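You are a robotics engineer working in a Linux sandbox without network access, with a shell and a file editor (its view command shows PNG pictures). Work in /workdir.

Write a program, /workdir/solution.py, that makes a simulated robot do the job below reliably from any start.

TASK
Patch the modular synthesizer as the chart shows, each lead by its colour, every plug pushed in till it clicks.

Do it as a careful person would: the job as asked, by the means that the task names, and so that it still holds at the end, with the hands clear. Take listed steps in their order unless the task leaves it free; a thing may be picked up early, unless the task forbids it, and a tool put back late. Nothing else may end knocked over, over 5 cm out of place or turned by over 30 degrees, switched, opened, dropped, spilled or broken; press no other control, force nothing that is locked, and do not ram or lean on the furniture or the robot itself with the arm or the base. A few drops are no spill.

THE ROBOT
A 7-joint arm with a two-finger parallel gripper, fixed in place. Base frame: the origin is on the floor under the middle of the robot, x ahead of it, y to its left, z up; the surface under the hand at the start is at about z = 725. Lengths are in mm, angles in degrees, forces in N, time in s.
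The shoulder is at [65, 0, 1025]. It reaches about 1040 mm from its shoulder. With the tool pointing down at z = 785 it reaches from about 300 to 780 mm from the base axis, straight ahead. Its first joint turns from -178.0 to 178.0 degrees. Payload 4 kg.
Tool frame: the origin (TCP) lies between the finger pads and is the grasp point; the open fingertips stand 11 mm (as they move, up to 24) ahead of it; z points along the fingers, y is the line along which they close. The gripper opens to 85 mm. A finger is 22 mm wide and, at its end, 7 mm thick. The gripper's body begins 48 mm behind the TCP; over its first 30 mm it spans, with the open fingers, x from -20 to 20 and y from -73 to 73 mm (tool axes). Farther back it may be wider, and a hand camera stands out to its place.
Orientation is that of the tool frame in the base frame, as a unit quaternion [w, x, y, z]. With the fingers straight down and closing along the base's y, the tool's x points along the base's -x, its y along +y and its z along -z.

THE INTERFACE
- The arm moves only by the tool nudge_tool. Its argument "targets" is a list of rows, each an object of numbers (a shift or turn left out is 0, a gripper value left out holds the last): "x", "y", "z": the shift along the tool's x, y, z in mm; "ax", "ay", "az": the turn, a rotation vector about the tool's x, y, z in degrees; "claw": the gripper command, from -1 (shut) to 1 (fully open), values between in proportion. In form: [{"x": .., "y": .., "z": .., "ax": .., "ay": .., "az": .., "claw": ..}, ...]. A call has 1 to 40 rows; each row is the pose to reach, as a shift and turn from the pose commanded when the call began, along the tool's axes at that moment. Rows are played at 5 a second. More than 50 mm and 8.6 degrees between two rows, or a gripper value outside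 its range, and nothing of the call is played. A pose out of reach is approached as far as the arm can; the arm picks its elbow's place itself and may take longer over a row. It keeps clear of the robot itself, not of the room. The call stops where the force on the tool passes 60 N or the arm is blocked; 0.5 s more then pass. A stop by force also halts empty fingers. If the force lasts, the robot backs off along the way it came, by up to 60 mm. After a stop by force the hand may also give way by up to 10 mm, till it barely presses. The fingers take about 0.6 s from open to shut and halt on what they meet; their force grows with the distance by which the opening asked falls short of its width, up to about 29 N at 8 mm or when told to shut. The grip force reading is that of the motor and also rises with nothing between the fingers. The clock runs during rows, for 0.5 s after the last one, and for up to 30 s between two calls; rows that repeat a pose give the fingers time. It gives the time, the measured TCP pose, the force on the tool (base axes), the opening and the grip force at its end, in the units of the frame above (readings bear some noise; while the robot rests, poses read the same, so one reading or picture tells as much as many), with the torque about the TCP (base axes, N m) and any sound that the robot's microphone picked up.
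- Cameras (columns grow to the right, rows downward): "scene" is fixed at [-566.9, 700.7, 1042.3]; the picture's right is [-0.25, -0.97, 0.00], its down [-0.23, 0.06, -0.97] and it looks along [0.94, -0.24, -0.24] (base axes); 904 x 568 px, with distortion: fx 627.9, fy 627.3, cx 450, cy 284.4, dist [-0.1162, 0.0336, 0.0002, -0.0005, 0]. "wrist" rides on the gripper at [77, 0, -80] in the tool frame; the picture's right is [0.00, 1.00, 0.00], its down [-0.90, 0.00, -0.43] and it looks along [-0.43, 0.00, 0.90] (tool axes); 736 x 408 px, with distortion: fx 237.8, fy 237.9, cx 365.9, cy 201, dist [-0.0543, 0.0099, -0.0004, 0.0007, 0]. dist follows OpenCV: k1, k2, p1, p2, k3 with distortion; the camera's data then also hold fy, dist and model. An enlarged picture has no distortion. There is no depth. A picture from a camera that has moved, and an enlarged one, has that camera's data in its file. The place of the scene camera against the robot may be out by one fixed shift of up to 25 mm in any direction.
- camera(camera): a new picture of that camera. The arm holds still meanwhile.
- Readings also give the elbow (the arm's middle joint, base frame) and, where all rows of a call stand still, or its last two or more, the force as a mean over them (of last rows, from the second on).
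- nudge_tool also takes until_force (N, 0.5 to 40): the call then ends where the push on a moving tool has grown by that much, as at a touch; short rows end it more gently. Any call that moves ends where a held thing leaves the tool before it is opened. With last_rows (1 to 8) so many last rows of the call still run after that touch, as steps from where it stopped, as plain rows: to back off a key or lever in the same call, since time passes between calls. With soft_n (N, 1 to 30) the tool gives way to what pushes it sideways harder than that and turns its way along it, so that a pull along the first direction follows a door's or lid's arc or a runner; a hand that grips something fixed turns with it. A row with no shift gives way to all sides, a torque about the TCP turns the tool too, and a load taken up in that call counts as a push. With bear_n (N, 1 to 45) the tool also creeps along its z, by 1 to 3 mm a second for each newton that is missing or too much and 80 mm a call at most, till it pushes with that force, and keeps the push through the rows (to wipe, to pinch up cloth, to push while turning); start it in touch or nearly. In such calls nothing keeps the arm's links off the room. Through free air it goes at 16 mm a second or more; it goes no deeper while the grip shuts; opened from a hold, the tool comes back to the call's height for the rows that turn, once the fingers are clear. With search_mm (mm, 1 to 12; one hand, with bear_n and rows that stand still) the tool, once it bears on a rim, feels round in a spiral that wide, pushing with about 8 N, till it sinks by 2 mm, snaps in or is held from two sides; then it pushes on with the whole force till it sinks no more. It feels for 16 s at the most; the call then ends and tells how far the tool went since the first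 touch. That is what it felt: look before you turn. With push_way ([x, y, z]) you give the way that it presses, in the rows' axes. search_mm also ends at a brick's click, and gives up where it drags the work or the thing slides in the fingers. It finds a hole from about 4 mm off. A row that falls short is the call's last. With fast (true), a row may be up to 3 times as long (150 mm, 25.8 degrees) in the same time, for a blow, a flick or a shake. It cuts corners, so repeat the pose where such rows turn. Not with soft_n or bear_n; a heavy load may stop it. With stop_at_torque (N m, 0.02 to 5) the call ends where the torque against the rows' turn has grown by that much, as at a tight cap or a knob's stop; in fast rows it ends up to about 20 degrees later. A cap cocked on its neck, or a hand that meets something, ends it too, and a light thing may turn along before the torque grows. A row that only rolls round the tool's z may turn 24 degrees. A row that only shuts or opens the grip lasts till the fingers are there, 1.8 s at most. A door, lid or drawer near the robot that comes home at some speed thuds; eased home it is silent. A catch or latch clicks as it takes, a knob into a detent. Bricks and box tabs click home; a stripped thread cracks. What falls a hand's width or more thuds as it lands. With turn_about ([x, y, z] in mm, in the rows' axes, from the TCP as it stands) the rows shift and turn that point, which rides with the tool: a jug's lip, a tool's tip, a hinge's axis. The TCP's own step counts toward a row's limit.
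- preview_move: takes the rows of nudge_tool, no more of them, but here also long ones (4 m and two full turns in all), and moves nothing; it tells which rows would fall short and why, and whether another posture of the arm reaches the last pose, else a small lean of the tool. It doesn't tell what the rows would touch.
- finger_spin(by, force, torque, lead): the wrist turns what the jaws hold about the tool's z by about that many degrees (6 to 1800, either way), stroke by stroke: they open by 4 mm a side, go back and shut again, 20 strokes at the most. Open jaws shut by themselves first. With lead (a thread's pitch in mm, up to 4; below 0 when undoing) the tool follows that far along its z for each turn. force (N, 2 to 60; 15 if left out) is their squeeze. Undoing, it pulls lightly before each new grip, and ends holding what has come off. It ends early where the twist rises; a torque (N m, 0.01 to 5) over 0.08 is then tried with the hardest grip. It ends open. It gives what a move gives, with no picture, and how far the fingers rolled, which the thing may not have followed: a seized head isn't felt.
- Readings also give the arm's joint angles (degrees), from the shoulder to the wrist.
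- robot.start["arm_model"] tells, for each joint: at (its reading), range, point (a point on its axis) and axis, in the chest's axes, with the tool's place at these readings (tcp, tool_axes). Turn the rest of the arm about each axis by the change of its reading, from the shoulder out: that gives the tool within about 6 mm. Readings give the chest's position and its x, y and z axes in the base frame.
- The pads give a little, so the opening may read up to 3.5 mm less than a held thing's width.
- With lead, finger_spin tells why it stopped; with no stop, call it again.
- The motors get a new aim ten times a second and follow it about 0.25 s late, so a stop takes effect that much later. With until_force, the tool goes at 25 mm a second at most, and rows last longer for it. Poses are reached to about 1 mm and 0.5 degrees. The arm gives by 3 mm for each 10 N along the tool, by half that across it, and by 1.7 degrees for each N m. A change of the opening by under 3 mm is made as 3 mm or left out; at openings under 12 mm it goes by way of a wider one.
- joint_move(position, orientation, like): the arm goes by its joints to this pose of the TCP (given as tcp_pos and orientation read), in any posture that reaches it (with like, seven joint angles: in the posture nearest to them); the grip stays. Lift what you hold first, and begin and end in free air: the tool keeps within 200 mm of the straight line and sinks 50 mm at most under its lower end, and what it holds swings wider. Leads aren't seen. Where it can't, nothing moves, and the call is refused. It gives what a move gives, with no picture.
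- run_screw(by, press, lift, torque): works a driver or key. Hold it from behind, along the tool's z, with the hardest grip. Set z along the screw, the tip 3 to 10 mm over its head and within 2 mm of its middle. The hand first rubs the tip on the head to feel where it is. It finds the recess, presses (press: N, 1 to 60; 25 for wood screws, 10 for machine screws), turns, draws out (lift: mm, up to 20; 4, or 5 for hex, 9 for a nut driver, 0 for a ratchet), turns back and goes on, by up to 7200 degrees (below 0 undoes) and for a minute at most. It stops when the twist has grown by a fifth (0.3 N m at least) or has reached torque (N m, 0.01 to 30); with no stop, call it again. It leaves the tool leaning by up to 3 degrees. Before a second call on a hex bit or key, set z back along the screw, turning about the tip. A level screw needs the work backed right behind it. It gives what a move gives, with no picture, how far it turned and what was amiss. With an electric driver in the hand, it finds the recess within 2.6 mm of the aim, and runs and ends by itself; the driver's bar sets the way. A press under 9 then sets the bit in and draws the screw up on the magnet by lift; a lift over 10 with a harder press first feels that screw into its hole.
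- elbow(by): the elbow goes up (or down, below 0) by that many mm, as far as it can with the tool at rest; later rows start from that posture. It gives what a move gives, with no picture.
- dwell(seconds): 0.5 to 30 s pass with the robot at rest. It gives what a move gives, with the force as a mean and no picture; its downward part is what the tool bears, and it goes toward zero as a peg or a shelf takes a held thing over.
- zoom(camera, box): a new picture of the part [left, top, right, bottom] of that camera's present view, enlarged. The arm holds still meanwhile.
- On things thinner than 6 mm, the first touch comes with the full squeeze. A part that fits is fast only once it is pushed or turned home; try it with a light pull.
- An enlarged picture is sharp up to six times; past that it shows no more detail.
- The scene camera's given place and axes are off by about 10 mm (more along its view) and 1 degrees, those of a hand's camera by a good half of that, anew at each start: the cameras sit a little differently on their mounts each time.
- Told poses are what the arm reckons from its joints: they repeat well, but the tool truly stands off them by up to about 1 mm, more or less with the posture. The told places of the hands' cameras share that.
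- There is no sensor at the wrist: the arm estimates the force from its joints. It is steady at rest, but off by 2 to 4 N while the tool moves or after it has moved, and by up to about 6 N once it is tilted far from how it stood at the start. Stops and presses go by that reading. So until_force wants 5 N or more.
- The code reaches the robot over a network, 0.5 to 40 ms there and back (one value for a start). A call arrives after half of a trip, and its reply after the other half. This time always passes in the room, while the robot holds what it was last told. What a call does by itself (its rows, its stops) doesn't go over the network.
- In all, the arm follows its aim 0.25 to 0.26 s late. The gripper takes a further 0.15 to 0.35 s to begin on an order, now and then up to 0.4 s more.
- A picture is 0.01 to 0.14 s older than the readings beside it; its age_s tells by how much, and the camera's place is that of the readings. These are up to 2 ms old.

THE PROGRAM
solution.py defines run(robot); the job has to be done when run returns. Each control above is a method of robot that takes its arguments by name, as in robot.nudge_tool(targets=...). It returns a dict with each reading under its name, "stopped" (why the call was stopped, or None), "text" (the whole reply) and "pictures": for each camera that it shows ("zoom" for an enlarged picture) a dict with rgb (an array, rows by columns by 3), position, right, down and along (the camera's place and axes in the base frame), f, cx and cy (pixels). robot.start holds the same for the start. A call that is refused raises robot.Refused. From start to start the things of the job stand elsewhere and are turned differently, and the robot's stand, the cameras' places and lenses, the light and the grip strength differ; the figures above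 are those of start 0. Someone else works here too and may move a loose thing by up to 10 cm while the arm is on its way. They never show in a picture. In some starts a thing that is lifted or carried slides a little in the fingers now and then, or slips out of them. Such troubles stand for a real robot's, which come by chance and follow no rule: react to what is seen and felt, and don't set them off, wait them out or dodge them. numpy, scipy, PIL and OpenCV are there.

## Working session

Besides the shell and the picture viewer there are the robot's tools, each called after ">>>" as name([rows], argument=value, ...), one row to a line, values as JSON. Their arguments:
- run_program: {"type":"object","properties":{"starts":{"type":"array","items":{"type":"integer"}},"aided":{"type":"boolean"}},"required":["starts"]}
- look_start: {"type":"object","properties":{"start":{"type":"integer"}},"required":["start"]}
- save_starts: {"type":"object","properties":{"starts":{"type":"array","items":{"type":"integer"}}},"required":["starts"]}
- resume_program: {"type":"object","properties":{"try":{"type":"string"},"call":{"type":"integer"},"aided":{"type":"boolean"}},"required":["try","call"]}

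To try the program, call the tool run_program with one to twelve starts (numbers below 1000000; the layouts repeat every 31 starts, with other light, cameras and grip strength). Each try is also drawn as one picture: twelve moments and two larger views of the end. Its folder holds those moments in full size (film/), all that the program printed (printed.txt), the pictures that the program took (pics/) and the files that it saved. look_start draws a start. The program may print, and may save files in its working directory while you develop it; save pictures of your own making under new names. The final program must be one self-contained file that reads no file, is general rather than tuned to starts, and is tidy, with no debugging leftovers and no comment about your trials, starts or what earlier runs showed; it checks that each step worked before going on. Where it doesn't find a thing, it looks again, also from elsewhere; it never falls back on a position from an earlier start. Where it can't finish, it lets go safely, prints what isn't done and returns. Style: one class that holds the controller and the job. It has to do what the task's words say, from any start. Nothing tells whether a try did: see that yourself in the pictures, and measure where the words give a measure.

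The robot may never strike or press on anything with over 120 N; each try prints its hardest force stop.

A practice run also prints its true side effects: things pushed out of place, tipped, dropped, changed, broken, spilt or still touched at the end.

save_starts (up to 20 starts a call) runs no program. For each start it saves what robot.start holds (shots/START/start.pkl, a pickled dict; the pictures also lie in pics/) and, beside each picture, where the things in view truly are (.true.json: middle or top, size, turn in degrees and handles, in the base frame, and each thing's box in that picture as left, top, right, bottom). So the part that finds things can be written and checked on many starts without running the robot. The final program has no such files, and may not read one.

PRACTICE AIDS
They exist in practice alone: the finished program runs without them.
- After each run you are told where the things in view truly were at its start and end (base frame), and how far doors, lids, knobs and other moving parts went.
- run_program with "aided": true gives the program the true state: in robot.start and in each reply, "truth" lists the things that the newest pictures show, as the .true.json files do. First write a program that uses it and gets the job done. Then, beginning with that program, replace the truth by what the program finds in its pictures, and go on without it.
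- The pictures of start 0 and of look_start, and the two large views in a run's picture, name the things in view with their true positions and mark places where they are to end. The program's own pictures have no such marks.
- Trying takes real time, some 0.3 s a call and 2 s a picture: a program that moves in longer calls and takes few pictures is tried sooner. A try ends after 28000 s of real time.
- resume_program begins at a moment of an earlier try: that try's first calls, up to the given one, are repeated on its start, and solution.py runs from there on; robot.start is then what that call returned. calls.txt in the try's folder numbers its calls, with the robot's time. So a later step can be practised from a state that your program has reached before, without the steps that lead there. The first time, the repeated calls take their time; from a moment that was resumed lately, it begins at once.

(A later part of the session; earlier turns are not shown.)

```bash
cd /workdir; sed -n 800,1160p core.py
```

```text
                slack = x[10 + 6 * k:16 + 6 * k]
                points = x[:3] + np.array([JACKS[j] for j in rings]) @ panel_axes(x[3]).T
                seen = project(self.corrected(view, x[4:10] + slack), points)
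                out += [(seen - np.array(list(rings.values()))).ravel() / 0.3, slack[:3] / 0.5, slack[3:] / 0.002]
            return np.concatenate(out)

        x = np.r_[self.origin, self.yaw, self.mount_error, np.zeros(6 * len(sightings))]
        scale = np.r_[1, 1, 1, 0.005, [1, 1, 1, 0.005, 0.005, 0.005] * (len(sightings) + 1)]
        x = least_squares(residuals, x, x_scale=scale).x
        fit = least_squares(residuals, x, x_scale=scale, loss='soft_l1', f_scale=2)
        self.origin, self.yaw, self.mount_error = fit.x[:3], fit.x[3], fit.x[4:10]
        slack = norm(fit.x[10:].reshape(-1, 2, 3)) @ [1, 250]
        self.note('panel', len(sightings[-1][1]), np.median(np.abs(fit.fun)), slack, self.origin, np.degrees(self.yaw), self.mount_error[:3], self.joints())
        return np.median(np.abs(fit.fun)) < 1 and slack.max() < 4

    def calibrate(self):
        """Measures the panel's place and the hand camera's mount from several sides, turning the hand step by step."""
        sightings, hands = [], []
        axes = level_axes(self.yaw)
        first = 1 if self.aim[1][:, 0] @ axes[:, 0] > 0 else -1
        for count, (u, v, roll, distance) in enumerate(SIGHTINGS, 1):
            towards, hand = axes @ [u * first, v, 1], axes @ about_z(np.radians(-roll * first)) @ [first, 0, 0]
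            self.look_at(self.origin, distance, lambda t, r: between(t, towards) + 0.7 * between(r[..., 0], hand))
            view = self.close_up(self.origin, 170)
            rings = self.find_rings(view, 19)
            if len(rings) >= 5:
                sightings.append((view, rings))
                hands.append(self.aim[1][:, 0])
                agree = self.fit_panel(sightings)
                if agree and count >= 7 and len(hands) >= 5 and between(np.array(hands)[:, None], hands).max() > 100:
                    self.learn_face([self.corrected(view, self.mount_error) for view, _ in sightings])
                    self.bench = self.bench or (self.origin, self.yaw)
                    return True
            elif count - len(sightings) > 2:
                break
        return False

    def find_synthesizer(self):
        """Seeks the panel in the scene camera's picture or, failing that, from high above; then measures it."""
        height = TABLE_HEIGHT + PANEL_OVER_TABLE
        view = self.make_view(self.ask('camera', camera='scene')['pictures']['scene'], False)
        for distance in (300, 420, 360):
            _, self.origin, self.yaw = self.search_panel(view, height + np.arange(-30, 31, 10.))
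            self.origin[2], self.mount_error = height, np.zeros(6)
            self.look_at(self.origin, distance)
            _, self.origin, self.yaw = self.search_panel(self.picture(), height + np.arange(-10, 21, 10.))
            if self.calibrate():
                return True
            self.unwind()
            view = self.picture()
        return False

    def relief(self, view):
        """The fine light and dark of a picture at the panel's scale; 0 on the fingers and on coloured things."""
        scale, rgb = view['f'] / norm(self.origin - view['eye']), self.balanced(view['rgb'])
        grey = np.log(rgb.mean(2) + 0.05)
        detail = cv2.GaussianBlur(grey, (0, 0), 0.7 * scale) - cv2.GaussianBlur(grey, (0, 0), 4 * scale)
        plain = np.uint8(np.ptp(rgb, axis=2) < 0.3 * rgb.max(2) + 0.04) * self.hand_mask(view)
        return np.clip(detail, -0.25, 0.25) * cv2.erode(plain, disc(int(3 * scale) | 1))

    def flat_panel(self, image, view, swing=0., margin=0):
        """An image as it lies on the panel, turned by swing, and round it: a pixel to the mm."""
        u, v, _ = panel_axes(self.yaw + swing).T
        return sample(image, view, sheet(self.origin, u, v, np.arange(-164. - margin, 165 + margin),
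                                         np.arange(-62. - margin, 99 + margin)))

    def view_panel(self):
        across = level_axes(self.yaw)[:, 0]
        self.look_at(self.origin, 330, lambda t, r: between(t, self.normal()) + 30 * np.abs(r[..., 0] @ across), above=20.)
        return self.close_up(self.on_panel([0, 15, 0]), 290)

    def learn_face(self, views):
        """Keeps how the panel's face looks, so that it can be found again when plugs hide its jacks."""
        flats = np.array([self.flat_panel(self.relief(view), view) for view in views + [self.view_panel()]])
        self.face = (flats.sum(0) / np.maximum((flats != 0).sum(0), 1)).astype(np.float32)

    def match_face(self, view):
        """Moves the panel's place to where a picture shows its face; gives how well it fits there."""
        image = self.relief(view)
        for margin, reach, step in ((110, 30, 1.5), (16, 3, 0.5), (110, 0.5, 0.5), (4, 0.6, 0.2)):
            fits = []
            for swing in np.radians(np.arange(-reach, reach + 0.1, step)):
                match = cv2.matchTemplate(self.flat_panel(image, view, swing, margin), self.face, cv2.TM_CCORR)
                fits.append((match[1:-1, 1:-1].max() / np.sum(self.face ** 2), swing, match))
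            best, swing, match = max(fits, key=lambda fit: fit[0])
            j, i = np.add(np.unravel_index(match[1:-1, 1:-1].argmax(), np.subtract(match.shape, 2)), 1)
            self.yaw += swing
            seen = self.on_panel([summit(match[j], i) - margin, summit(match[:, i], j) - margin, 0]) - view['eye']
            self.origin = view['eye'] + seen * (self.origin - view['eye'])[2] / seen[2]
        return best

    def place_panel(self, view, tolerance, least=0.15):
        """Places the synthesizer anew if a picture shows it shifted by more than the tolerance; tells whether so."""
        origin, yaw, foot = self.origin, self.yaw, self.chart_frame(self.chart)[0]
        match = self.match_face(view)
        self.note('FOLLOW' if tolerance < 2 else 'watch', match, least, (self.origin - origin) @ level_axes(yaw), np.degrees(self.yaw - yaw))
        if match < least or norm(self.origin - origin) + 130 * abs(self.yaw - yaw) < tolerance:
            self.origin, self.yaw = origin, yaw
            return False
        self.note('SHIFTED')
        self.chart = np.r_[self.table_place(foot)[:2], self.chart[2] + yaw - self.yaw, self.chart[3]]
        if self.tether is not None:
            self.tether = self.on_panel((self.tether - origin) @ panel_axes(yaw))
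        return True

    def follow_panel(self):
        """Goes and looks where exactly the synthesizer stands."""
        view = self.view_panel()
        self.show('follow', view)
        self.place_panel(view, 1.5)
        self.shaken = False

    def has_shifted(self, view):
        """Checks the synthesizer's place in a picture taken in passing, and corrects it if it is far off."""
        fit = np.sum(self.flat_panel(self.relief(view), view) * self.face) / np.sum(self.face ** 2)
        self.note('face', fit)
        shifted = fit < 0.22 and self.place_panel(view, 5, max(0.15, 2 * fit))
        self.shaken |= shifted
        return shifted

    # ---- Reading the chart

    def chart_spots(self, view):
        """Where the chart's drawn jacks lie in the picture, or None."""
        foot, axes = self.chart_frame(self.chart)
        grid = sheet(foot, axes[:, 0], axes[:, 1], np.arange(-340., 340), np.arange(10., 260))
        flat = cv2.GaussianBlur(np.log(sample(view['rgb'], view, grid).astype(np.float32) + 10), (0, 0), 0.6)
        edges = ((cv2.Sobel(flat, -1, 1, 0) + 1j * cv2.Sobel(flat, -1, 0, 1)) ** 2).sum(2)
        edges = cv2.GaussianBlur(np.dstack([edges.real, edges.imag]).astype(np.float32), (0, 0), 0.8)
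        edges /= norm(edges)[..., None] + 0.1
        x, y = np.meshgrid(np.arange(-10, 11), np.arange(-10, 11))
        ring = np.exp(-((np.hypot(x, y) - 7.2) / 1.8) ** 2 + 2j * np.arctan2(y, x))
        round_ = cv2.filter2D(edges[..., 0], -1, ring.real) + cv2.filter2D(edges[..., 1], -1, ring.imag)
        j, i = np.nonzero((round_ == cv2.dilate(round_, disc(21))) & (round_ > 0.25 * np.abs(ring).sum()))
        order = np.argsort(-round_[j, i])[:30]
        found, places = (i + 1j * j)[order], grid[j, i][order]
        spots = CHART_SPOTS[:, 0] + 1j * CHART_SPOTS[:, 1]
        guesses = [a + (b - a) / 110 * (spots - spot) for a in found for b in found for spot in spots
                   if abs((b - a) / 110 - 1) < 0.3]
        if not guesses:
            return None
        misses = np.abs(np.array(guesses)[..., None] - found)
        misses = misses[np.minimum(misses.min(2), 14).sum(1).argmin()]
        seen, matched = project(view, places[misses.argmin(1)]), misses.min(1) < 14

        def drawn(chart):
            foot, axes = self.chart_frame(chart)
            return project(view, foot + CHART_SPOTS @ axes.T)

        chart = least_squares(lambda chart: (drawn(chart) - seen)[matched].ravel(), self.chart,
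                              x_scale=[1, 1, 0.005, 0.005], loss='soft_l1').x
        spots = drawn(chart)
        apart = norm(spots[:, None] - project(view, places)).min(1) / norm(spots[0] - spots[1])
        self.note('chart', chart[:2], np.degrees(chart[2:]), np.sort(apart)[-4:])
        if apart.max() > 0.12:
            return None
        self.chart = chart
        return spots

    def chart_leads(self, view):
        """{colour: its two jacks} as the chart shows in this picture, or None if it can't be made out."""
        if self.chart_spots(view) is None:
            return None
        foot, axes = self.chart_frame(self.chart)
        circle = np.array([(np.cos(a), np.sin(a), 0) for a in np.arange(12) * np.pi / 6])
        leads = {}
        for jack, spot in zip(JACKS, CHART_SPOTS):
            middle, inner, paper = (sample(view['rgb'], view, foot + (spot + radius * circle) @ axes.T) + 1.
                                    for radius in (1, 3, 13))
            rgb = np.median(np.vstack([middle, inner]), 0) / np.median(paper, 0)
            hue, saturation, _ = cv2.cvtColor(np.float32([[rgb]]), cv2.COLOR_RGB2HSV)[0, 0]
            if saturation > 0.3:
                colour = min(HUES, key=lambda c: abs((hue - HUES[c][0] + 180) % 360 - 180))
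                leads.setdefault(colour, []).append(jack)
            elif middle.mean() > 0.97 * np.median(paper, 0).mean():
                leads.setdefault('white', []).append(jack)
        self.note('chart leads', leads)
        return leads if leads and all(len(jacks) == 2 for jacks in leads.values()) else None

    def read_chart(self):
        """Reads the chart from several places, till two readings agree."""
        readings = []
        for u, v, distance in ((0, -.7, 370), (-.3, -.6, 400), (.3, -.6, 400), (0, -.4, 340), (0, -1, 300), (0, -.3, 430)):
            foot, axes = self.chart_frame(self.chart)
            middle = foot + axes @ CHART_SPOTS.mean(0)
            towards = level_axes(self.yaw) @ [u, v, 1]
            self.look_at(middle, distance, lambda t, r: between(t, towards), tilts=(18, 34, 45), above=17)
            view = self.close_up(middle, 330)
            self.show('chart', view)
            leads = self.chart_leads(view)
            if leads and leads in readings:
                self.patch = leads
                return True
            readings.append(leads)
        self.patch = max(filter(None, readings), key=len, default={})
        return bool(self.patch)

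    # ---- Plugs in pictures

    @staticmethod
    def balanced(rgb):
        """The picture without its colour cast."""
        some = rgb[::6, ::6].reshape(-1, 3) + 1.
        some = some[(some.mean(1) > 50) & (some.max(1) < 252)]
        chroma, white = some / some.mean(1, keepdims=True), np.array([1.05, 1, 0.95])
        for tolerance in (0.25, 0.12, 0.06):
            grey = np.abs(chroma / white - 1).max(1, initial=0) < tolerance
            if grey.sum() > 50:
                white = np.median(chroma[grey], 0)
        return cv2.GaussianBlur((rgb / white / 255).astype(np.float32), (0, 0), 0.6)

    def tint(self, view, colour):
        """How much each pixel looks like a lead of this colour, from 0 to 1."""
        if 'hsv' not in view:
            rgb = self.balanced(view['rgb'])
            view['hsv'], view['light'] = cv2.cvtColor(rgb, cv2.COLOR_RGB2HSV), np.log(rgb.mean(2) + 0.05)
        if colour not in view:
            hue, saturation, value = np.moveaxis(view['hsv'], 2, 0)
            if colour == 'white':
                distance = max(self.table_place(view['eye'])[2], 100)
                shrink = min(1, distance / view['f'] / 0.8)
                small = cv2.resize(view['light'], None, fx=shrink, fy=shrink, interpolation=cv2.INTER_AREA)
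                size = int(34 * view['f'] * shrink / distance) | 1
                ground = cv2.medianBlur(np.uint8(np.clip(small * 75 + 230, 0, 255)), size) / 75 - 230 / 75
                ground = np.maximum(ground, cv2.morphologyEx(small, cv2.MORPH_OPEN, disc(size // 2 | 1)))
                rise = view['light'] - cv2.resize(ground, view['light'].shape[::-1])
                like = np.clip((rise - 0.04) / 0.1, 0, 1) * np.clip((0.24 - saturation) / 0.08, 0, 1)
            else:
                middle, width = HUES[colour]
                apart = np.abs((hue - middle + 180) % 360 - 180)
                chroma = saturation * value
                like = (np.clip((saturation - 0.17) / 0.2, 0, 1) * np.clip((1.15 - apart / width) / 0.3, 0, 1)
                        * np.clip((chroma - 0.025) / 0.03, 0, 1))
                like = np.minimum(like, np.clip(2 * chroma / (cv2.dilate(chroma * like, disc(7)) + 1e-3) - 0.5, 0, 1))
            view[colour] = like.astype(np.float32)
        return view[colour]

    @staticmethod
    def outline(middles, ways, eye):
        """Points on the edges of plugs seen from eye, their outward normals, and the part that each lies on."""
        ray = unit(middles - eye)
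        side = unit(np.cross(ways, ray))
        ahead, across = np.cross(ray, side), np.cross(ways, side)
        cos, sin = np.sum(ways * ray, 1)[:, None], np.sum(ways * ahead, 1)[:, None]
        t, r, part = np.array([(t, s * r, part) for t, r, part in FLANKS for s in (1, -1)]).T
        points = [t[:, None] * ways[:, None] + r[:, None] * side[:, None]]
        normals, parts = [np.sign(r)[:, None] * side[:, None]], [part]
        for rims, angles, part in CURVES:
            a, b = np.cos(np.radians(angles)), np.sin(np.radians(angles))
            flat = np.maximum(np.hypot(b, a * cos), 1e-6)
            outermost = np.argmax((a * sin)[..., None] * rims[:, 0] + flat[..., None] * rims[:, 1], -1)
            t, r = np.moveaxis(rims[outermost], -1, 0)
            points.append(t[..., None] * ways[:, None] + (r * b / flat)[..., None] * side[:, None]
                          + (r * a * np.sum(across * ahead, 1)[:, None] / flat)[..., None] * across[:, None])
            normals.append(a[:, None] * ahead[:, None] + b[:, None] * side[:, None])
            parts.append(np.full(len(angles), part))
        for t, r, angles in STEPS:
            a, b = np.cos(np.radians(angles))[:, None], np.sin(np.radians(angles))[:, None]
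            points.append(t * ways[:, None] + r * (b * side[:, None] + a * across[:, None]))
            normals.append(unit(a * ahead[:, None] + b * (cos * side)[:, None]))
            parts.append(np.full(len(angles), INNER))
        return middles[:, None] + np.concatenate(points, 1), np.concatenate(normals, 1), np.concatenate(parts)

    def edge_match(self, view, middles, ways, gap):
        """For each point of the plugs' outlines, how clear an edge runs along there, up to 1."""
        if ('edges', gap) not in view:
            width = max(0.8, 0.6 * gap * view['f'] / norm(middles.mean(0) - view['eye']))
            rgb = cv2.GaussianBlur(view['rgb'].astype(np.float32), (0, 0), width)
            slope = (cv2.Sobel(rgb, -1, 1, 0) + 1j * cv2.Sobel(rgb, -1, 0, 1)) * 0.3 * width
            field = (slope ** 2).mean(2) / (rgb.mean(2) + 25) ** 2
            field /= np.abs(field) + 0.12 ** 2
            view['edges', gap] = np.dstack([field.real, field.imag]).astype(np.float32)
        points, normals, parts = self.outline(middles, ways, view['eye'])
        out = (project(view, points + 0.5 * normals) - project(view, points)) @ [1, 1j] + 1e-9
        return ((sample(view['edges', gap], view, points) @ [1, 1j]) * np.abs(out) ** 2 / out ** 2).real, parts

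    def colour_match(self, view, colour, middles, ways, gap):
        """How well the colour fills the plugs' outlines and ends at them."""
        if (colour, gap) not in view:
            scale = view['f'] / norm(middles.mean(0) - view['eye'])
            view[colour, gap] = cv2.GaussianBlur(self.tint(view, colour), (0, 0), max(0.5, 0.7 * gap * scale))
        points, normals, parts = self.outline(middles, ways, view['eye'])
        body = np.isin(parts, (SIDE, FRONT, REAR))
        points, normals = points[:, body], normals[:, body]
        step = sample(view[colour, gap], view, points - gap * normals) - sample(view[colour, gap], view, points + gap * normals)
        inner = middles[:, None] + np.array([7, 2, -3, -8, -16, -21])[:, None] * ways[:, None]
        return 0.8 * step.mean(1) / 0.85 + 0.2 * sample(view[colour, gap], view, inner).mean(1)

    def plug_match(self, view, colour, middles, ways, gap):
        """How well plugs at these places show in a picture; gap is the width over which edges are judged."""
        edges, parts = self.edge_match(view, middles, ways, gap)
        shape = edges @ PART_WEIGHTS[parts.astype(int)] / PART_WEIGHTS[parts.astype(int)].sum()
        if colour is None:
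            return shape
        share = 0.3 if colour == 'white' else 0.55
        return (1 - share) * shape + share * self.colour_match(view, colour, middles, ways, gap)

    def trace_plug(self, view, middle, way, shifts, tilts, reaches=(1.2, 0.8, 0.5, 0.5)):
        """Draws a plug's outline onto the nearest edges; the rows of shifts and tilts are the doubts in its place.

        Gives the middle, the way, and the share of the outline that then lies on edges.
        """
        if 'smooth' not in view:
            view['smooth'] = cv2.GaussianBlur(view['rgb'].astype(np.float32), (0, 0), 1.)
        moves = np.zeros((len(shifts) + len(tilts), 2, 3))
        moves[:len(shifts), 0], moves[len(shifts):, 1] = shifts, tilts
        x = np.zeros(len(moves))
        pixel = norm(middle - view['eye']) / view['f']
        for reach in reaches:
            places = np.tensordot(x + np.vstack([0 * x, 0.02 * np.eye(len(x))]), moves, 1) + [middle, way]
            points, normals, parts = self.outline(places[:, 0], unit(places[:, 1]), view['eye'])
            ticks = np.arange(-reach - 1.5 * pixel, reach + 1.6 * pixel, pixel / 2)
            along = np.cross(normals[0], unit(middle - view['eye']))
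            grid = (points[0][:, None, None] + ticks[:, None, None] * normals[0][:, None, None]
                    + np.array([-0.3, 0, 0.3])[:, None] * along[:, None, None])
            profile = sample(view['smooth'], view, grid).mean(2)
            slope = norm(profile[:, 2:] - profile[:, :-2]) / (profile.mean((1, 2))[:, None] + 25)
            peak = (slope[:, 1:-1] >= slope[:, 2:]) & (slope[:, 1:-1] >= slope[:, :-2])
            k = np.argmax(peak * np.sqrt(slope[:, 1:-1]) * np.exp(-0.5 * (ticks[2:-2] / reach) ** 2), 1)
            a, b, c = (slope[np.arange(len(k)), k + i] for i in range(3))
            offset = ticks[k + 2] + pixel / 4 * np.clip((a - c) / (a - 2 * b + c - 1e-9), -1, 1)
            clear = peak.any(1) * b ** 2 / (b ** 2 + 0.035 ** 2)
            pixels = project(view, points)
            out = (project(view, points[0] + 0.1 * normals[0]) - pixels[0]) * 10
            jacobian = np.sum((pixels[1:] - pixels[0]) * out, -1).T / 0.02 / np.sum(out * out, -1)[:, None]
            doubt = np.where(parts == INNER, 0.5, 0.05 + 0.4 * pixel + 0.12 * (reach - 0.5))
            step = 0 * x
            for _ in range(5):
                weight = clear / (doubt ** 2 + (offset - jacobian @ step) ** 2) / 2
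                step = np.linalg.solve((jacobian.T * weight) @ jacobian + np.eye(len(x)), jacobian.T @ (weight * offset) - x)
            x += step
        on_edge = clear * np.exp(-0.5 * ((offset - jacobian @ step) / (1.5 * doubt)) ** 2)
        middle, way = np.tensordot(x, moves, 1) + [middle, way]
        return middle, unit(way), np.average(on_edge, weights=PART_WEIGHTS[parts.astype(int)])

    def unrest(self, middles, ways):
        """A cost for plugs that would be sunk into their support, and a slight one for those that float."""
        ends = middles[:, None] + np.array([-11, 10])[:, None] * ways[:, None]
        sunk, afloat = np.maximum(5.5 - self.support(ends), 0), np.abs(self.support(ends - 6 * UP))
        return (0.03 * sunk + 0.02 * np.tanh(afloat / 4)).sum(1)

    def fit_plug(self, views, colour, middle, way, shifts, tilts):
        """Moves a loose plug to where it fits the pictures; the rows of shifts and tilts span the search."""
        random = np.random.default_rng(0)
        mean, spread = np.zeros(5), np.eye(5)

        def place(x):
            return middle + x[..., :3] @ shifts, unit(way + x[..., 3:] @ tilts)

        for gap in (2., 1.2, 0.7):
            spread = spread + np.eye(5) * (0.12 * gap) ** 2
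            for _ in range(3):
                x = np.vstack([mean, random.multivariate_normal(mean, spread, 220)])
                score = np.mean([self.plug_match(v, colour, *place(x), gap) for v in views], 0)
                order = np.argsort(self.unrest(*place(x)) - score)[:22]
                weights = np.linspace(1, 0.1, len(order))
                moved = x[order] - mean
                spread = 0.25 * spread + 0.75 * (moved.T * weights) @ moved / weights.sum()
                mean = weights @ x[order] / weights.sum()
        return place(mean)
```

```bash
cd /workdir; sed -n 1160,1520p core.py
```

```text
    def search_plug(self, views, colour, middles):
        """The loose plug that best fits the pictures, sought in every direction from these places."""
        k = np.arange(260) + 0.5
        z, around = np.r_[1 - k / 130, np.zeros(40)], np.r_[k * 2.39996, np.arange(40) * np.pi / 20]
        ways = np.column_stack([np.sqrt(1 - z * z) * np.cos(around), np.sqrt(1 - z * z) * np.sin(around), z])
        places = (middles[:, None, None] + np.array([-5, 0, 5])[:, None, None] * ways).reshape(-1, 3)
        ways = np.tile(ways, (3 * len(middles), 1))
        score = np.mean([self.plug_match(v, colour, places, ways, 2.) for v in views], 0) - self.unrest(places, ways)
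        fits = []
        for _ in range(2):
            k = score.argmax()
            score[ways @ ways[k] > 0.5] = -np.inf
            fits.append(self.refit_plug(views, colour, places[k], ways[k], 2.))
        return max(fits, key=lambda fit: fit[2].mean() - self.unrest(fit[0][None], fit[1][None])[0])

    def refit_plug(self, views, colour, middle, way, spread):
        """Middle and way of a loose plug near the given ones, and how well it shows in each picture."""
        sight = frame(middle - views[0]['eye'], views[0]['axes'][:, 0]).T
        tilts = frame(way, np.roll(way, 1) + 0.3)[:, :2].T
        middle, way = self.fit_plug(views, colour, middle, way, spread * sight * [[1], [1], [2]], 0.08 * spread * tilts)
        tilts = frame(way, np.roll(way, 1) + 0.3)[:, :2].T
        depth, tilt = (0.8, 0.03) if len(views) > 1 else (3, 0.06)
        fits = [self.trace_plug(v, middle, way, sight * [[1], [1], [depth]], tilt * tilts) for v in views]
        match = [np.sqrt(share * max(self.plug_match(v, colour, m[None], w[None], 0.7)[0], 0))
                 for v, (m, w, share) in zip(views, fits)]
        return fits[0][0], fits[0][1], np.array(match)

    def hand_mask(self, view):
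        """1 where the picture isn't covered by the fingers."""
        p, r = view['pose']
        mask = np.ones(view['rgb'].shape[:2], np.uint8)
        for low, high in hand_boxes(view['opening'])[:7] + [[-2], [2]]:
            corners = np.stack(np.meshgrid(*zip(low, high)), -1).reshape(-1, 3)
            pixels = np.clip(project(view, p + corners @ r.T), -5000, 5000).astype(np.int32)
            cv2.fillConvexPoly(mask, cv2.convexHull(pixels), 0)
        return mask

    def thick_places(self, view, colour):
        """Where the colour is as thick as a plug: (likeness, place if resting, place by its size), likeliest first."""
        thick = cv2.distanceTransform(np.uint8(self.tint(view, colour) > 0.5) * self.hand_mask(view), cv2.DIST_L2, 5)
        thick = cv2.GaussianBlur(thick, (0, 0), 0.4 + view['f'] / 600)
        scale = view['f'] / max(self.table_place(view['eye'])[2], 80)
        j, i = np.nonzero((thick == cv2.dilate(thick, disc(int(8 * scale) | 1))) & (thick > 1.5))
        if not len(i):
            return []
        order = np.argsort(-thick[j, i])[:400]
        sight, size = rays(view, np.column_stack([i, j])[order]), thick[j, i][order] / view['f']
        depth = np.full(len(sight), 40.)
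        for _ in range(25):
            points = view['eye'] + depth[:, None] * sight
            depth += np.minimum(self.support(points - 6 * UP), self.chart_distance(points) - 2) / norm(sight)
        u, v, w = self.table_place(points).T
        likely = (size * depth > 3.3) & (size * depth < 12) & (np.abs(u) < 440) & (np.abs(v) < 330)
        likely &= self.chart_distance(points) > 3
        for jack in (jack for jack, c in self.plugged.items() if c == colour):
            likely &= norm(np.cross(self.on_panel(JACKS[jack] + 12 * UP) - view['eye'], unit(sight))) > 12
        tilt, around = (a.ravel() for a in np.meshgrid([0, -0.7, 0.7], np.arange(24) * np.pi / 12))
        ways = np.tile(np.column_stack([np.cos(tilt) * np.cos(around), np.cos(tilt) * np.sin(around), np.sin(tilt)]), (3, 1))
        slides = np.repeat([-5, 0, 5], len(tilt))[:, None] * ways
        doubt = 0.1 * (v < -230) + 0.1 * ((np.abs(np.abs(u) - 158) < 12) & (np.abs(v - 18) < 88) & (w > 12))
        places = []
        for k in np.nonzero(likely)[0][:80]:
            match = self.plug_match(view, colour, points[k] + slides, ways, 2.)
            places.append((match.max() - doubt[k], points[k] + slides[match.argmax()],
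                           view['eye'] + sight[k] * min(depth[k], 6 / size[k])))
        places.sort(key=lambda place: -place[0])
        return [a for k, a in enumerate(places) if a[0] > 0.28 and all(norm(a[1] - b[1]) > 18 for b in places[:k])]

    def laid_flat(self, view, colour, middle, way):
        """The plug as it would lie flat on the table along the same lines of sight, and how well that fits."""
        ends = np.array([middle + 15 * way, middle - 15 * way]) - view['eye']
        ends = view['eye'] + ends * (self.on_table([0, 0, 6]) - view['eye'])[2] / ends[:, 2:]
        middle, way = ends.mean(0), unit(ends[0] - ends[1])
        side = np.cross(UP, way)
        middle, way, share = self.trace_plug(view, middle, way, [1.5 * way, side, 0.5 * UP], [0.04 * side])
        return middle, way, np.sqrt(share * max(self.plug_match(view, colour, middle[None], way[None], 0.7)[0], 0))

    def examine(self, colour, point, reach=22.):
        """Looks closely at a place; gives the loose plug of this colour that shows there, or None."""
        view = self.close_up(point, 53 + reach)
        sight = unit(point - view['eye'])
        places = [place for place in self.thick_places(view, colour) if norm(np.cross(place[1] - view['eye'], sight)) < reach]
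        for _, resting, by_size in places[:2] or [(0, point, point - 12 * sight)]:
            middle, way, (match,) = self.search_plug([view], colour, np.array([resting, by_size]))
            lying = self.laid_flat(view, colour, middle, way)
            flat = lying[2] > max(match - 0.03, 0.68) and self.support(lying[0]) > 4
            if flat:
                middle, way, match = lying
            self.show('examine_' + colour, view, [(match, middle, way)])
            if match > (0.5 if places else 0.58) and not self.in_a_jack(middle, way):
                return dict(colour=colour, middle=middle, way=way, match=match, flat=flat, views=[view])
        return None

    def in_a_jack(self, middle, way):
        """Whether a plug seen at this place is one of those that stand in the panel."""
        return way @ self.normal() < -0.7 and any(norm(self.on_panel(JACKS[jack] + 15 * UP) - middle) < 14
                                                  for jack in self.plugged)

    def survey(self):
        """Takes a wide picture and notes where loose plugs seem to be."""
        self.overview = self.picture()
        self.has_shifted(self.overview)
        for colour in self.patch:
            new = [place[:2] for place in self.thick_places(self.overview, colour)]
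            old = [(0.9 * like, place) for like, place in self.loose.get(colour, [])
                   if all(norm(place - other) > 25 for _, other in new)]
            self.loose[colour] = sorted(new + old, key=lambda hint: -hint[0])[:4]

    def plugs_in_sight(self, colour, middle):
        """The loose plugs of a colour that show from here. White ones drown in a wide picture's glare."""
        self.survey()
        places = self.thick_places(self.overview, colour)[:6]
        if colour == 'white':
            closer = self.thick_places(self.close_up(middle, 200), colour)[:4]
            places = closer + [a for a in places if all(norm(a[1] - b[1]) > 18 for b in closer)][:3]
            places.sort(key=lambda place: -place[0])
        self.show('survey_' + colour, self.overview, marks=[place[1] for place in places])
        found = []
        for _, resting, _ in places:
            if len(found) + list(self.plugged.values()).count(colour) < 2:
                plug = self.examine(colour, resting)
                if plug and all(norm(plug['middle'] - other['middle']) > 11 for other in found):
                    found.append(plug)
        self.note('in sight', colour, [p[0] for p in places], [(p['match'], p['flat'], self.table_place(p['middle']), p['way'] @ level_axes(self.yaw)) for p in found])
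        return found

    def cross_sights(self, plug, view):
        """Fits a plug to its last picture and to this one, whatever its distance in the former."""
        first = plug['views'][0]
        along = plug['middle'] + np.arange(-24, 61, 3.)[:, None] * unit(first['eye'] - plug['middle'])
        thick = cv2.distanceTransform(np.uint8(self.tint(view, plug['colour']) > 0.5), cv2.DIST_L2, 5)
        likely = sample(thick, view, along) * (self.support(along) > 2)
        return self.search_plug([view, first], plug['colour'], np.array([plug['middle'], along[likely.argmax()]]))

    def confirm(self, plug):
        """Looks at a plug from a second side, and places it by both pictures."""
        ray = unit(plug['views'][0]['eye'] - plug['middle'])
        if not self.look_at(plug['middle'], 250, lambda t, r: 3 * np.maximum(28 - between(t, ray), 0)
                            + 30 * np.abs(t @ plug['way'])):
            return False
        view = self.close_up(plug['middle'], 80)
        middle, way, match = self.cross_sights(plug, view)
        self.note('confirm', match, self.table_place(middle), way @ level_axes(self.yaw))
        self.show('confirm_' + plug['colour'], view, [(match[0], middle, way)])
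        if match.min() < 0.45 or self.in_a_jack(middle, way):
            return False
        plug.update(middle=middle, way=way, match=match.min(), views=[view, plug['views'][0]])
        return True

    def look_again(self, plug):
        """Places a plug anew by a picture from where the hand is; tells whether it still shows."""
        colour, view = plug['colour'], self.close_up(plug['middle'], 60)
        views = [view] + plug['views'][:2]
        middle, way, match = self.refit_plug(views, colour, plug['middle'], plug['way'], 1.)
        if match.min() < 0.58:
            middle, way, match = max((middle, way, match), self.cross_sights(plug, view), key=lambda fit: fit[2].min())
        lying = self.laid_flat(view, colour, middle, way)
        if norm(lying[0] - middle) < 2 and between(lying[1], way) < 5:
            middle, way = lying[:2]
        self.note('hover', match, lying[2], self.table_place(middle), way @ level_axes(self.yaw), self.joints())
        self.show('hover_' + colour, view, [(match[0], middle, way)])
        moved = self.examine(colour, plug['middle'], 40.) if match.min() < 0.5 else None
        if moved and moved['match'] > match[0]:
            self.note('moved', moved['match'], self.table_place(moved['middle']), moved['way'] @ level_axes(self.yaw))
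            plug.update(moved)
            return True
        plug.update(middle=middle, way=way, views=views)
        return match[0] > 0.45

    def has_moved(self, plug):
        """Places a plug between the open fingers anew; tells whether it is farther off than their shutting makes good."""
        colour, view = plug['colour'], self.close_up(plug['middle'], 55)
        kept = self.refit_plug([view], colour, plug['middle'], plug['way'], 0.3)
        middle, way, match = self.refit_plug([view], colour, plug['middle'], plug['way'], 3.) if kept[2][0] < 0.6 else kept
        self.note('straddling', kept[2], match, (middle - plug['middle']) @ self.aim[1], between(way, plug['way']))
        self.show('straddle_' + colour, view, [(match[0], middle, way)])
        if match[0] < max(kept[2][0] + 0.08, 0.55):
            return False
        p, y = self.aim[0], self.aim[1][:, 1]
        if abs((middle - p) @ y) < 9 and abs(way @ y) < 0.6:
            middle, way = middle - y * ((middle - p) @ y), unit(way - y * (way @ y))
        moved = norm(middle - plug['middle']) > 3.5 or between(way, plug['way']) > 12
        plug.update(middle=middle, way=way, views=[view])
        return moved

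    def trace_cable(self, views, colour, start, way, length):
        """Points along a cable from start on, 8 mm apart, and how clearly two of the pictures show each of them."""
        ridges = []
        for view in views:
            tint, scale = self.tint(view, colour), view['f'] / norm(start - view['eye'])
            ridge = cv2.GaussianBlur(tint, (0, 0), 1.3 * scale) - 0.5 * cv2.GaussianBlur(tint, (0, 0), 5 * scale)
            ridges.append(np.where(self.hand_mask(view), ridge, 0.2).astype(np.float32))
        bend, around = np.radians([(0, 0)] + [(b, a) for b in (9, 20, 32) for a in range(0, 360, 30)]).T
        bends = np.column_stack([np.sin(bend) * np.cos(around), np.sin(bend) * np.sin(around), np.cos(bend)])
        paths = start + np.mgrid[-2:3:2, -2:3:2, -2:3:2].reshape(3, -1).T[:, None]
        ways, score = np.tile(way, (len(paths), 1)), np.zeros(len(paths))
        for _ in range(int(length / 8)):
            onward = bends @ np.swapaxes(frame(ways, np.roll(ways, 1, -1) + 0.3), 1, 2)
            steps = paths[:, -1, None, None] + np.array([4, 8])[:, None] * onward[:, :, None]
            seen = np.array([sample(ridge, view, steps, 0.2).mean(2)
                             * np.minimum(norm(np.cross(onward, unit(steps[:, :, 0] - view['eye']))) / 0.6, 1)
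                             for ridge, view in zip(ridges, views)])
            total = (score[:, None] + seen.sum(0) + 2 * seen.min(0) - 2 * bend ** 2
                     - 0.3 * np.maximum(1 - self.support(steps[:, :, 1]), 0)).ravel()
            order = np.argsort(-total)[:3000]
            ends = steps[:, :, 1].reshape(-1, 3)[order]
            best = np.sort(np.unique(np.round(ends / 2), axis=0, return_index=True)[1])[:250]
            paths = np.concatenate([paths[order[best] // len(bends)], ends[best, None]], 1)
            ways, score = onward.reshape(-1, 3)[order[best]], total[order[best]]
        return paths[0], np.sort([sample(ridge, view, paths[0]) for ridge, view in zip(ridges, views)], 0)[-2]

    def find_plugs(self, colour):
        """Yields lists of the loose plugs of a colour, as seen from one place after another."""
        hints = [place for like, place in self.loose.get(colour, [])[:2] if like > 0.4]
        if len(hints) == 2 and norm(hints[0] - hints[1]) < 150:
            hints = [np.mean(hints, 0)]
        stations = [self.on_table([u, v, 20]) for u, v in ((0, -110), (-230, 0), (230, 0), (-190, -160), (190, -160),
                                                           (0, 30), (-250, 130), (250, 130))]
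        last = hints[0] if hints else self.origin
        stations.sort(key=lambda station: norm(station - last))
        side = about_z(2.4 * self.unlifted) @ [0.45, 0, 1]
        for place in hints + (stations[:3] if self.tether is not None and self.unlifted < 2 else stations):
            if self.look_at(place, 310, lambda t, r: 0.8 * between(t, side) * bool(self.unlifted)):
                yield self.plugs_in_sight(colour, place)

    def clutter(self, view, points, colours):
        """Whether a picture shows a lead of one of these colours at each point."""
        on_table = self.support(points) > self.table_place(points)[..., 2] - 1
        return np.any([(sample(self.tint(view, c), view, points) > 0.9) & (on_table | (c != 'white')) for c in colours], 0)

    def covered(self, plug):
        """How far other leads lie over a plug or where the fingertips would come down beside it, from 0 to 1."""
        way, side = plug['way'], unit(np.cross(plug['way'], UP + 1e-3))
        others = [c for c in self.patch if c != plug['colour']]
        beside = sheet(plug['middle'] - 3 * UP, way, side, np.arange(-13., 3), np.r_[-17:-9, 10:18])
        over = sheet(plug['middle'] + 4 * UP, way, side, np.arange(-20., 13), np.arange(-3., 4))
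        return min(1, 4 * sum(self.clutter(plug['views'][0], grid, colours).mean()
                              for grid, colours in ((beside, self.patch), (over, others))))

    # ---- Choosing how to hold a plug

    @staticmethod
    def in_hand(angle):
        """Middle and way of a plug in the tool's axes, when the fingers meet it at this angle from behind.

        The fingertips' lower corner stands 5 mm beyond the plug's axis, so just clear of a table.
        """
        sin, cos = np.sin(np.radians(angle)), np.cos(np.radians(angle))
        way = np.array([sin, 0, cos])
        side = 1 if angle <= 90 else -1
        return [-11 * side, 0, 24] + 5 * np.array([cos, 0, -sin]) + (11.5 * side - 5 * cos / sin) * way, way

    @staticmethod
    def holding(held, middle, axes):
        """The tool's poses that put a held plug at middle, with its way as the z and the hand's y as the y of axes."""
        r = axes @ frame(held[1], np.cross([0, 1., 0], held[1])).T
        return middle - r @ held[0], r

    def grasps(self, plug, angles, near):
        """Tool poses that take the plug, the poses from which they are approached, and the holds."""
        way, middle = plug['way'], plug['middle']
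        roll = np.radians(np.r_[np.arange(0, 360, 15.), -18, -12, -8, -4, 4, 8, 12, 18])
        level = frame(way, UP + 1e-3)
        tops = np.vstack([np.cos(roll)[:, None] * level[:, 0] + np.sin(roll)[:, None] * level[:, 1], self.normal()])
        out = []
        for angle in angles:
            held = self.in_hand(abs(angle))
            p, r = self.holding(held, middle, frame(way, tops))
            if angle < 0:
                r = r * [-1, -1, 1]
                held = held[0] * [-1, 1, 1], held[1] * [-1, 1, 1]
            room = self.room(p, r, OPEN)
            backs = unit(frame(way, tops)[..., 0] - r[..., 2])
            for k in np.nonzero(room > -4.4)[0]:
                grasp = p[k] + frame(way, tops[k])[:, 0] * np.clip(0.8 - room[k], 0, 3.4)
                cost = 10 * max(0.5 - room[k], 0) + 0.1 * between(tops[k], UP)
                out.append(dict(p=grasp, r=r[k], hover=grasp + 55 * backs[k], held=held, cost=cost, angle=angle))
        if not out:
            return []
        p, hover, r = (np.array([g[key] for g in out]) for key in ('p', 'hover', 'r'))
        q, reach = self.posture(p, r, near)
        free = np.minimum(self.room(p, r, OPEN), self.room(hover, r, OPEN)) > -1.2
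        reach += self.brushing(p, r, OPEN) + 0.3 * self.postures(hover, r)[1].min(1)
        for g, q, reach, free in zip(out, q, reach, free):
            g.update(q=q, cost=g['cost'] + reach if free else np.inf)
        return sorted((g for g in out if np.isfinite(g['cost'])), key=lambda g: g['cost'])

    def seatings(self, jack, held, r_now, near):
        """The ways of setting a held plug into a jack, the cheapest first.

        The hand had better lean away from the jack at the lead's other end, or the cable comes to lie across it.
        """
        n, axes = self.normal(), panel_axes(self.yaw)
        lean = np.radians(np.arange(0, 360, 10.))
        tops = np.cos(lean)[:, None] * axes[:, 0] + np.sin(lean)[:, None] * axes[:, 1]
        p, r = self.holding(held, self.on_panel(JACKS[jack]) + (TIP - SEATED) * n, frame(-n, tops))
        q, cost = self.posture(p, r, near)
        way = r_now @ held[1]
        untwisted = turn(unit(np.cross(way, -n)) * np.radians(between(way, -n))) @ r_now
        twist = between(r[..., 1], untwisted[:, 1])
        tip = self.on_panel(JACKS[jack]) + 10 * n
        sight = unit(p + r @ self.told_mount[0] + (10 + SEATED) * n - tip)[:, None]
        hidden = 5 * np.maximum(6 - self.clearance(tip + sight * np.arange(15, 130, 6)[:, None]).min(1), 0)
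        for other in self.plugged:
            mast = self.on_panel(JACKS[other] + np.arange(5, 60, 6)[:, None] * UP) - tip
            aside = norm(mast - sight * np.maximum(np.sum(mast * sight, -1, keepdims=True), 0)).min(1)
            hidden += 3 * np.maximum(12 - aside, 0)
        cost += (0.2 * twist + hidden + self.brushing(p, r, OPEN) + 0.3 * self.postures(p + 100 * n, r)[1].min(1)
                 + np.where(self.room(p, r, OPEN) > 0, 0, np.inf))
        if self.tether is not None:
            cost += 70 * np.clip(tops @ unit(self.tether - self.on_panel(JACKS[jack] + 35 * UP)) + 0.1, 0, 1)
        return [dict(jack=jack, p=p[k], r=r[k], q=q[k], cost=cost[k], lean=np.degrees(lean[k]), twist=twist[k])
                for k in np.argsort(cost) if np.isfinite(cost[k])]

    def way_to_jack(self, start, near, seating):
        above = seating['p'] + 95 * self.normal(), seating['r']
        return self.route(start, near, above, seating['q'], HOLDING)

    def jack_cost(self, jack, jacks, point):
        """A cost for going from a point to this one of the jacks; the one in front had better come last."""
        return 0.1 * norm(self.on_panel(JACKS[jack]) - point) + 12 * any(other[1] < jack[1] for other in jacks)

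    def direct_plans(self, plug, near, closing=None):
        """(cost, grasp, seating) for the grasps from which a plug can go straight into a jack.

        With closing, only those in which the fingers close about along that line.
        """
        grasps = [(g['cost'] + STEEPNESS[g['angle']] + self.tried_before(plug, g), g)
                  for g in self.grasps(plug, STEEPNESS, near) if closing is None or between(g['r'][:, 1], closing) < 35]
        plans, jacks = [], self.missing(plug['colour'])
        for cost, grasp in sorted(grasps, key=lambda pair: pair[0])[:5]:
            for jack in jacks:
                plans += [(cost + self.jack_cost(jack, jacks, plug['middle']) + seating['cost'], grasp, seating)
                          for seating in self.seatings(jack, grasp['held'], grasp['r'], grasp['q'])[:7:3]]
        return sorted(plans, key=lambda plan: plan[0])[:12]

    def indirect_plans(self, plug, near, closing=None):
        """(cost, grasp, None) for the grasps from which a plug has to be laid down and gripped anew."""
        plans = [(120 + g['cost'] + 0.2 * abs(abs(g['angle']) - 75) + 30 * (g['angle'] < 0) + self.tried_before(plug, g), g, None)
                 for g in self.grasps(plug, FROM_ABOVE, near) if closing is None or between(g['r'][:, 1], closing) < 35]
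        return sorted(plans, key=lambda plan: plan[0])[:8]

    def tried_before(self, plug, grasp):
        """A cost for earlier grasps of this plug that came to nothing, the more so for those like this one."""
        return sum(28 + 40 * (norm(rotvec(r.T @ grasp['r'])) < 0.45)
                   for middle, r in self.tried if norm(middle - plug['middle']) < 25)

    def goes_on(self, colour, grasp, seating, q):
        """Whether the arm could get on from a grasp, made with these joint angles, to a seating or else to the table."""
        lifted = grasp['p'] + 50 * UP, grasp['r']
        if seating:
            onward = self.way_to_jack(lifted, q, seating)
            return self.can_follow(q, lifted, onward and onward + [(seating['p'], seating['r'])]) is not None
        return not grasp['held'] or self.way_to_table(colour, grasp['held'], lifted, q) is not None

    def resting_places(self, colour, held, start, near):
        """Tool poses and postures that lay a held plug on the table where it is easy to take again, the best first."""
        middle, way = start[0] + start[1] @ held[0], start[1] @ held[1]
        u, v, heading = (a.ravel() for a in np.meshgrid(np.arange(-320, 321, 32.), np.arange(-150, 120, 25.),
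                                                        np.arange(24) * np.pi / 12))
```

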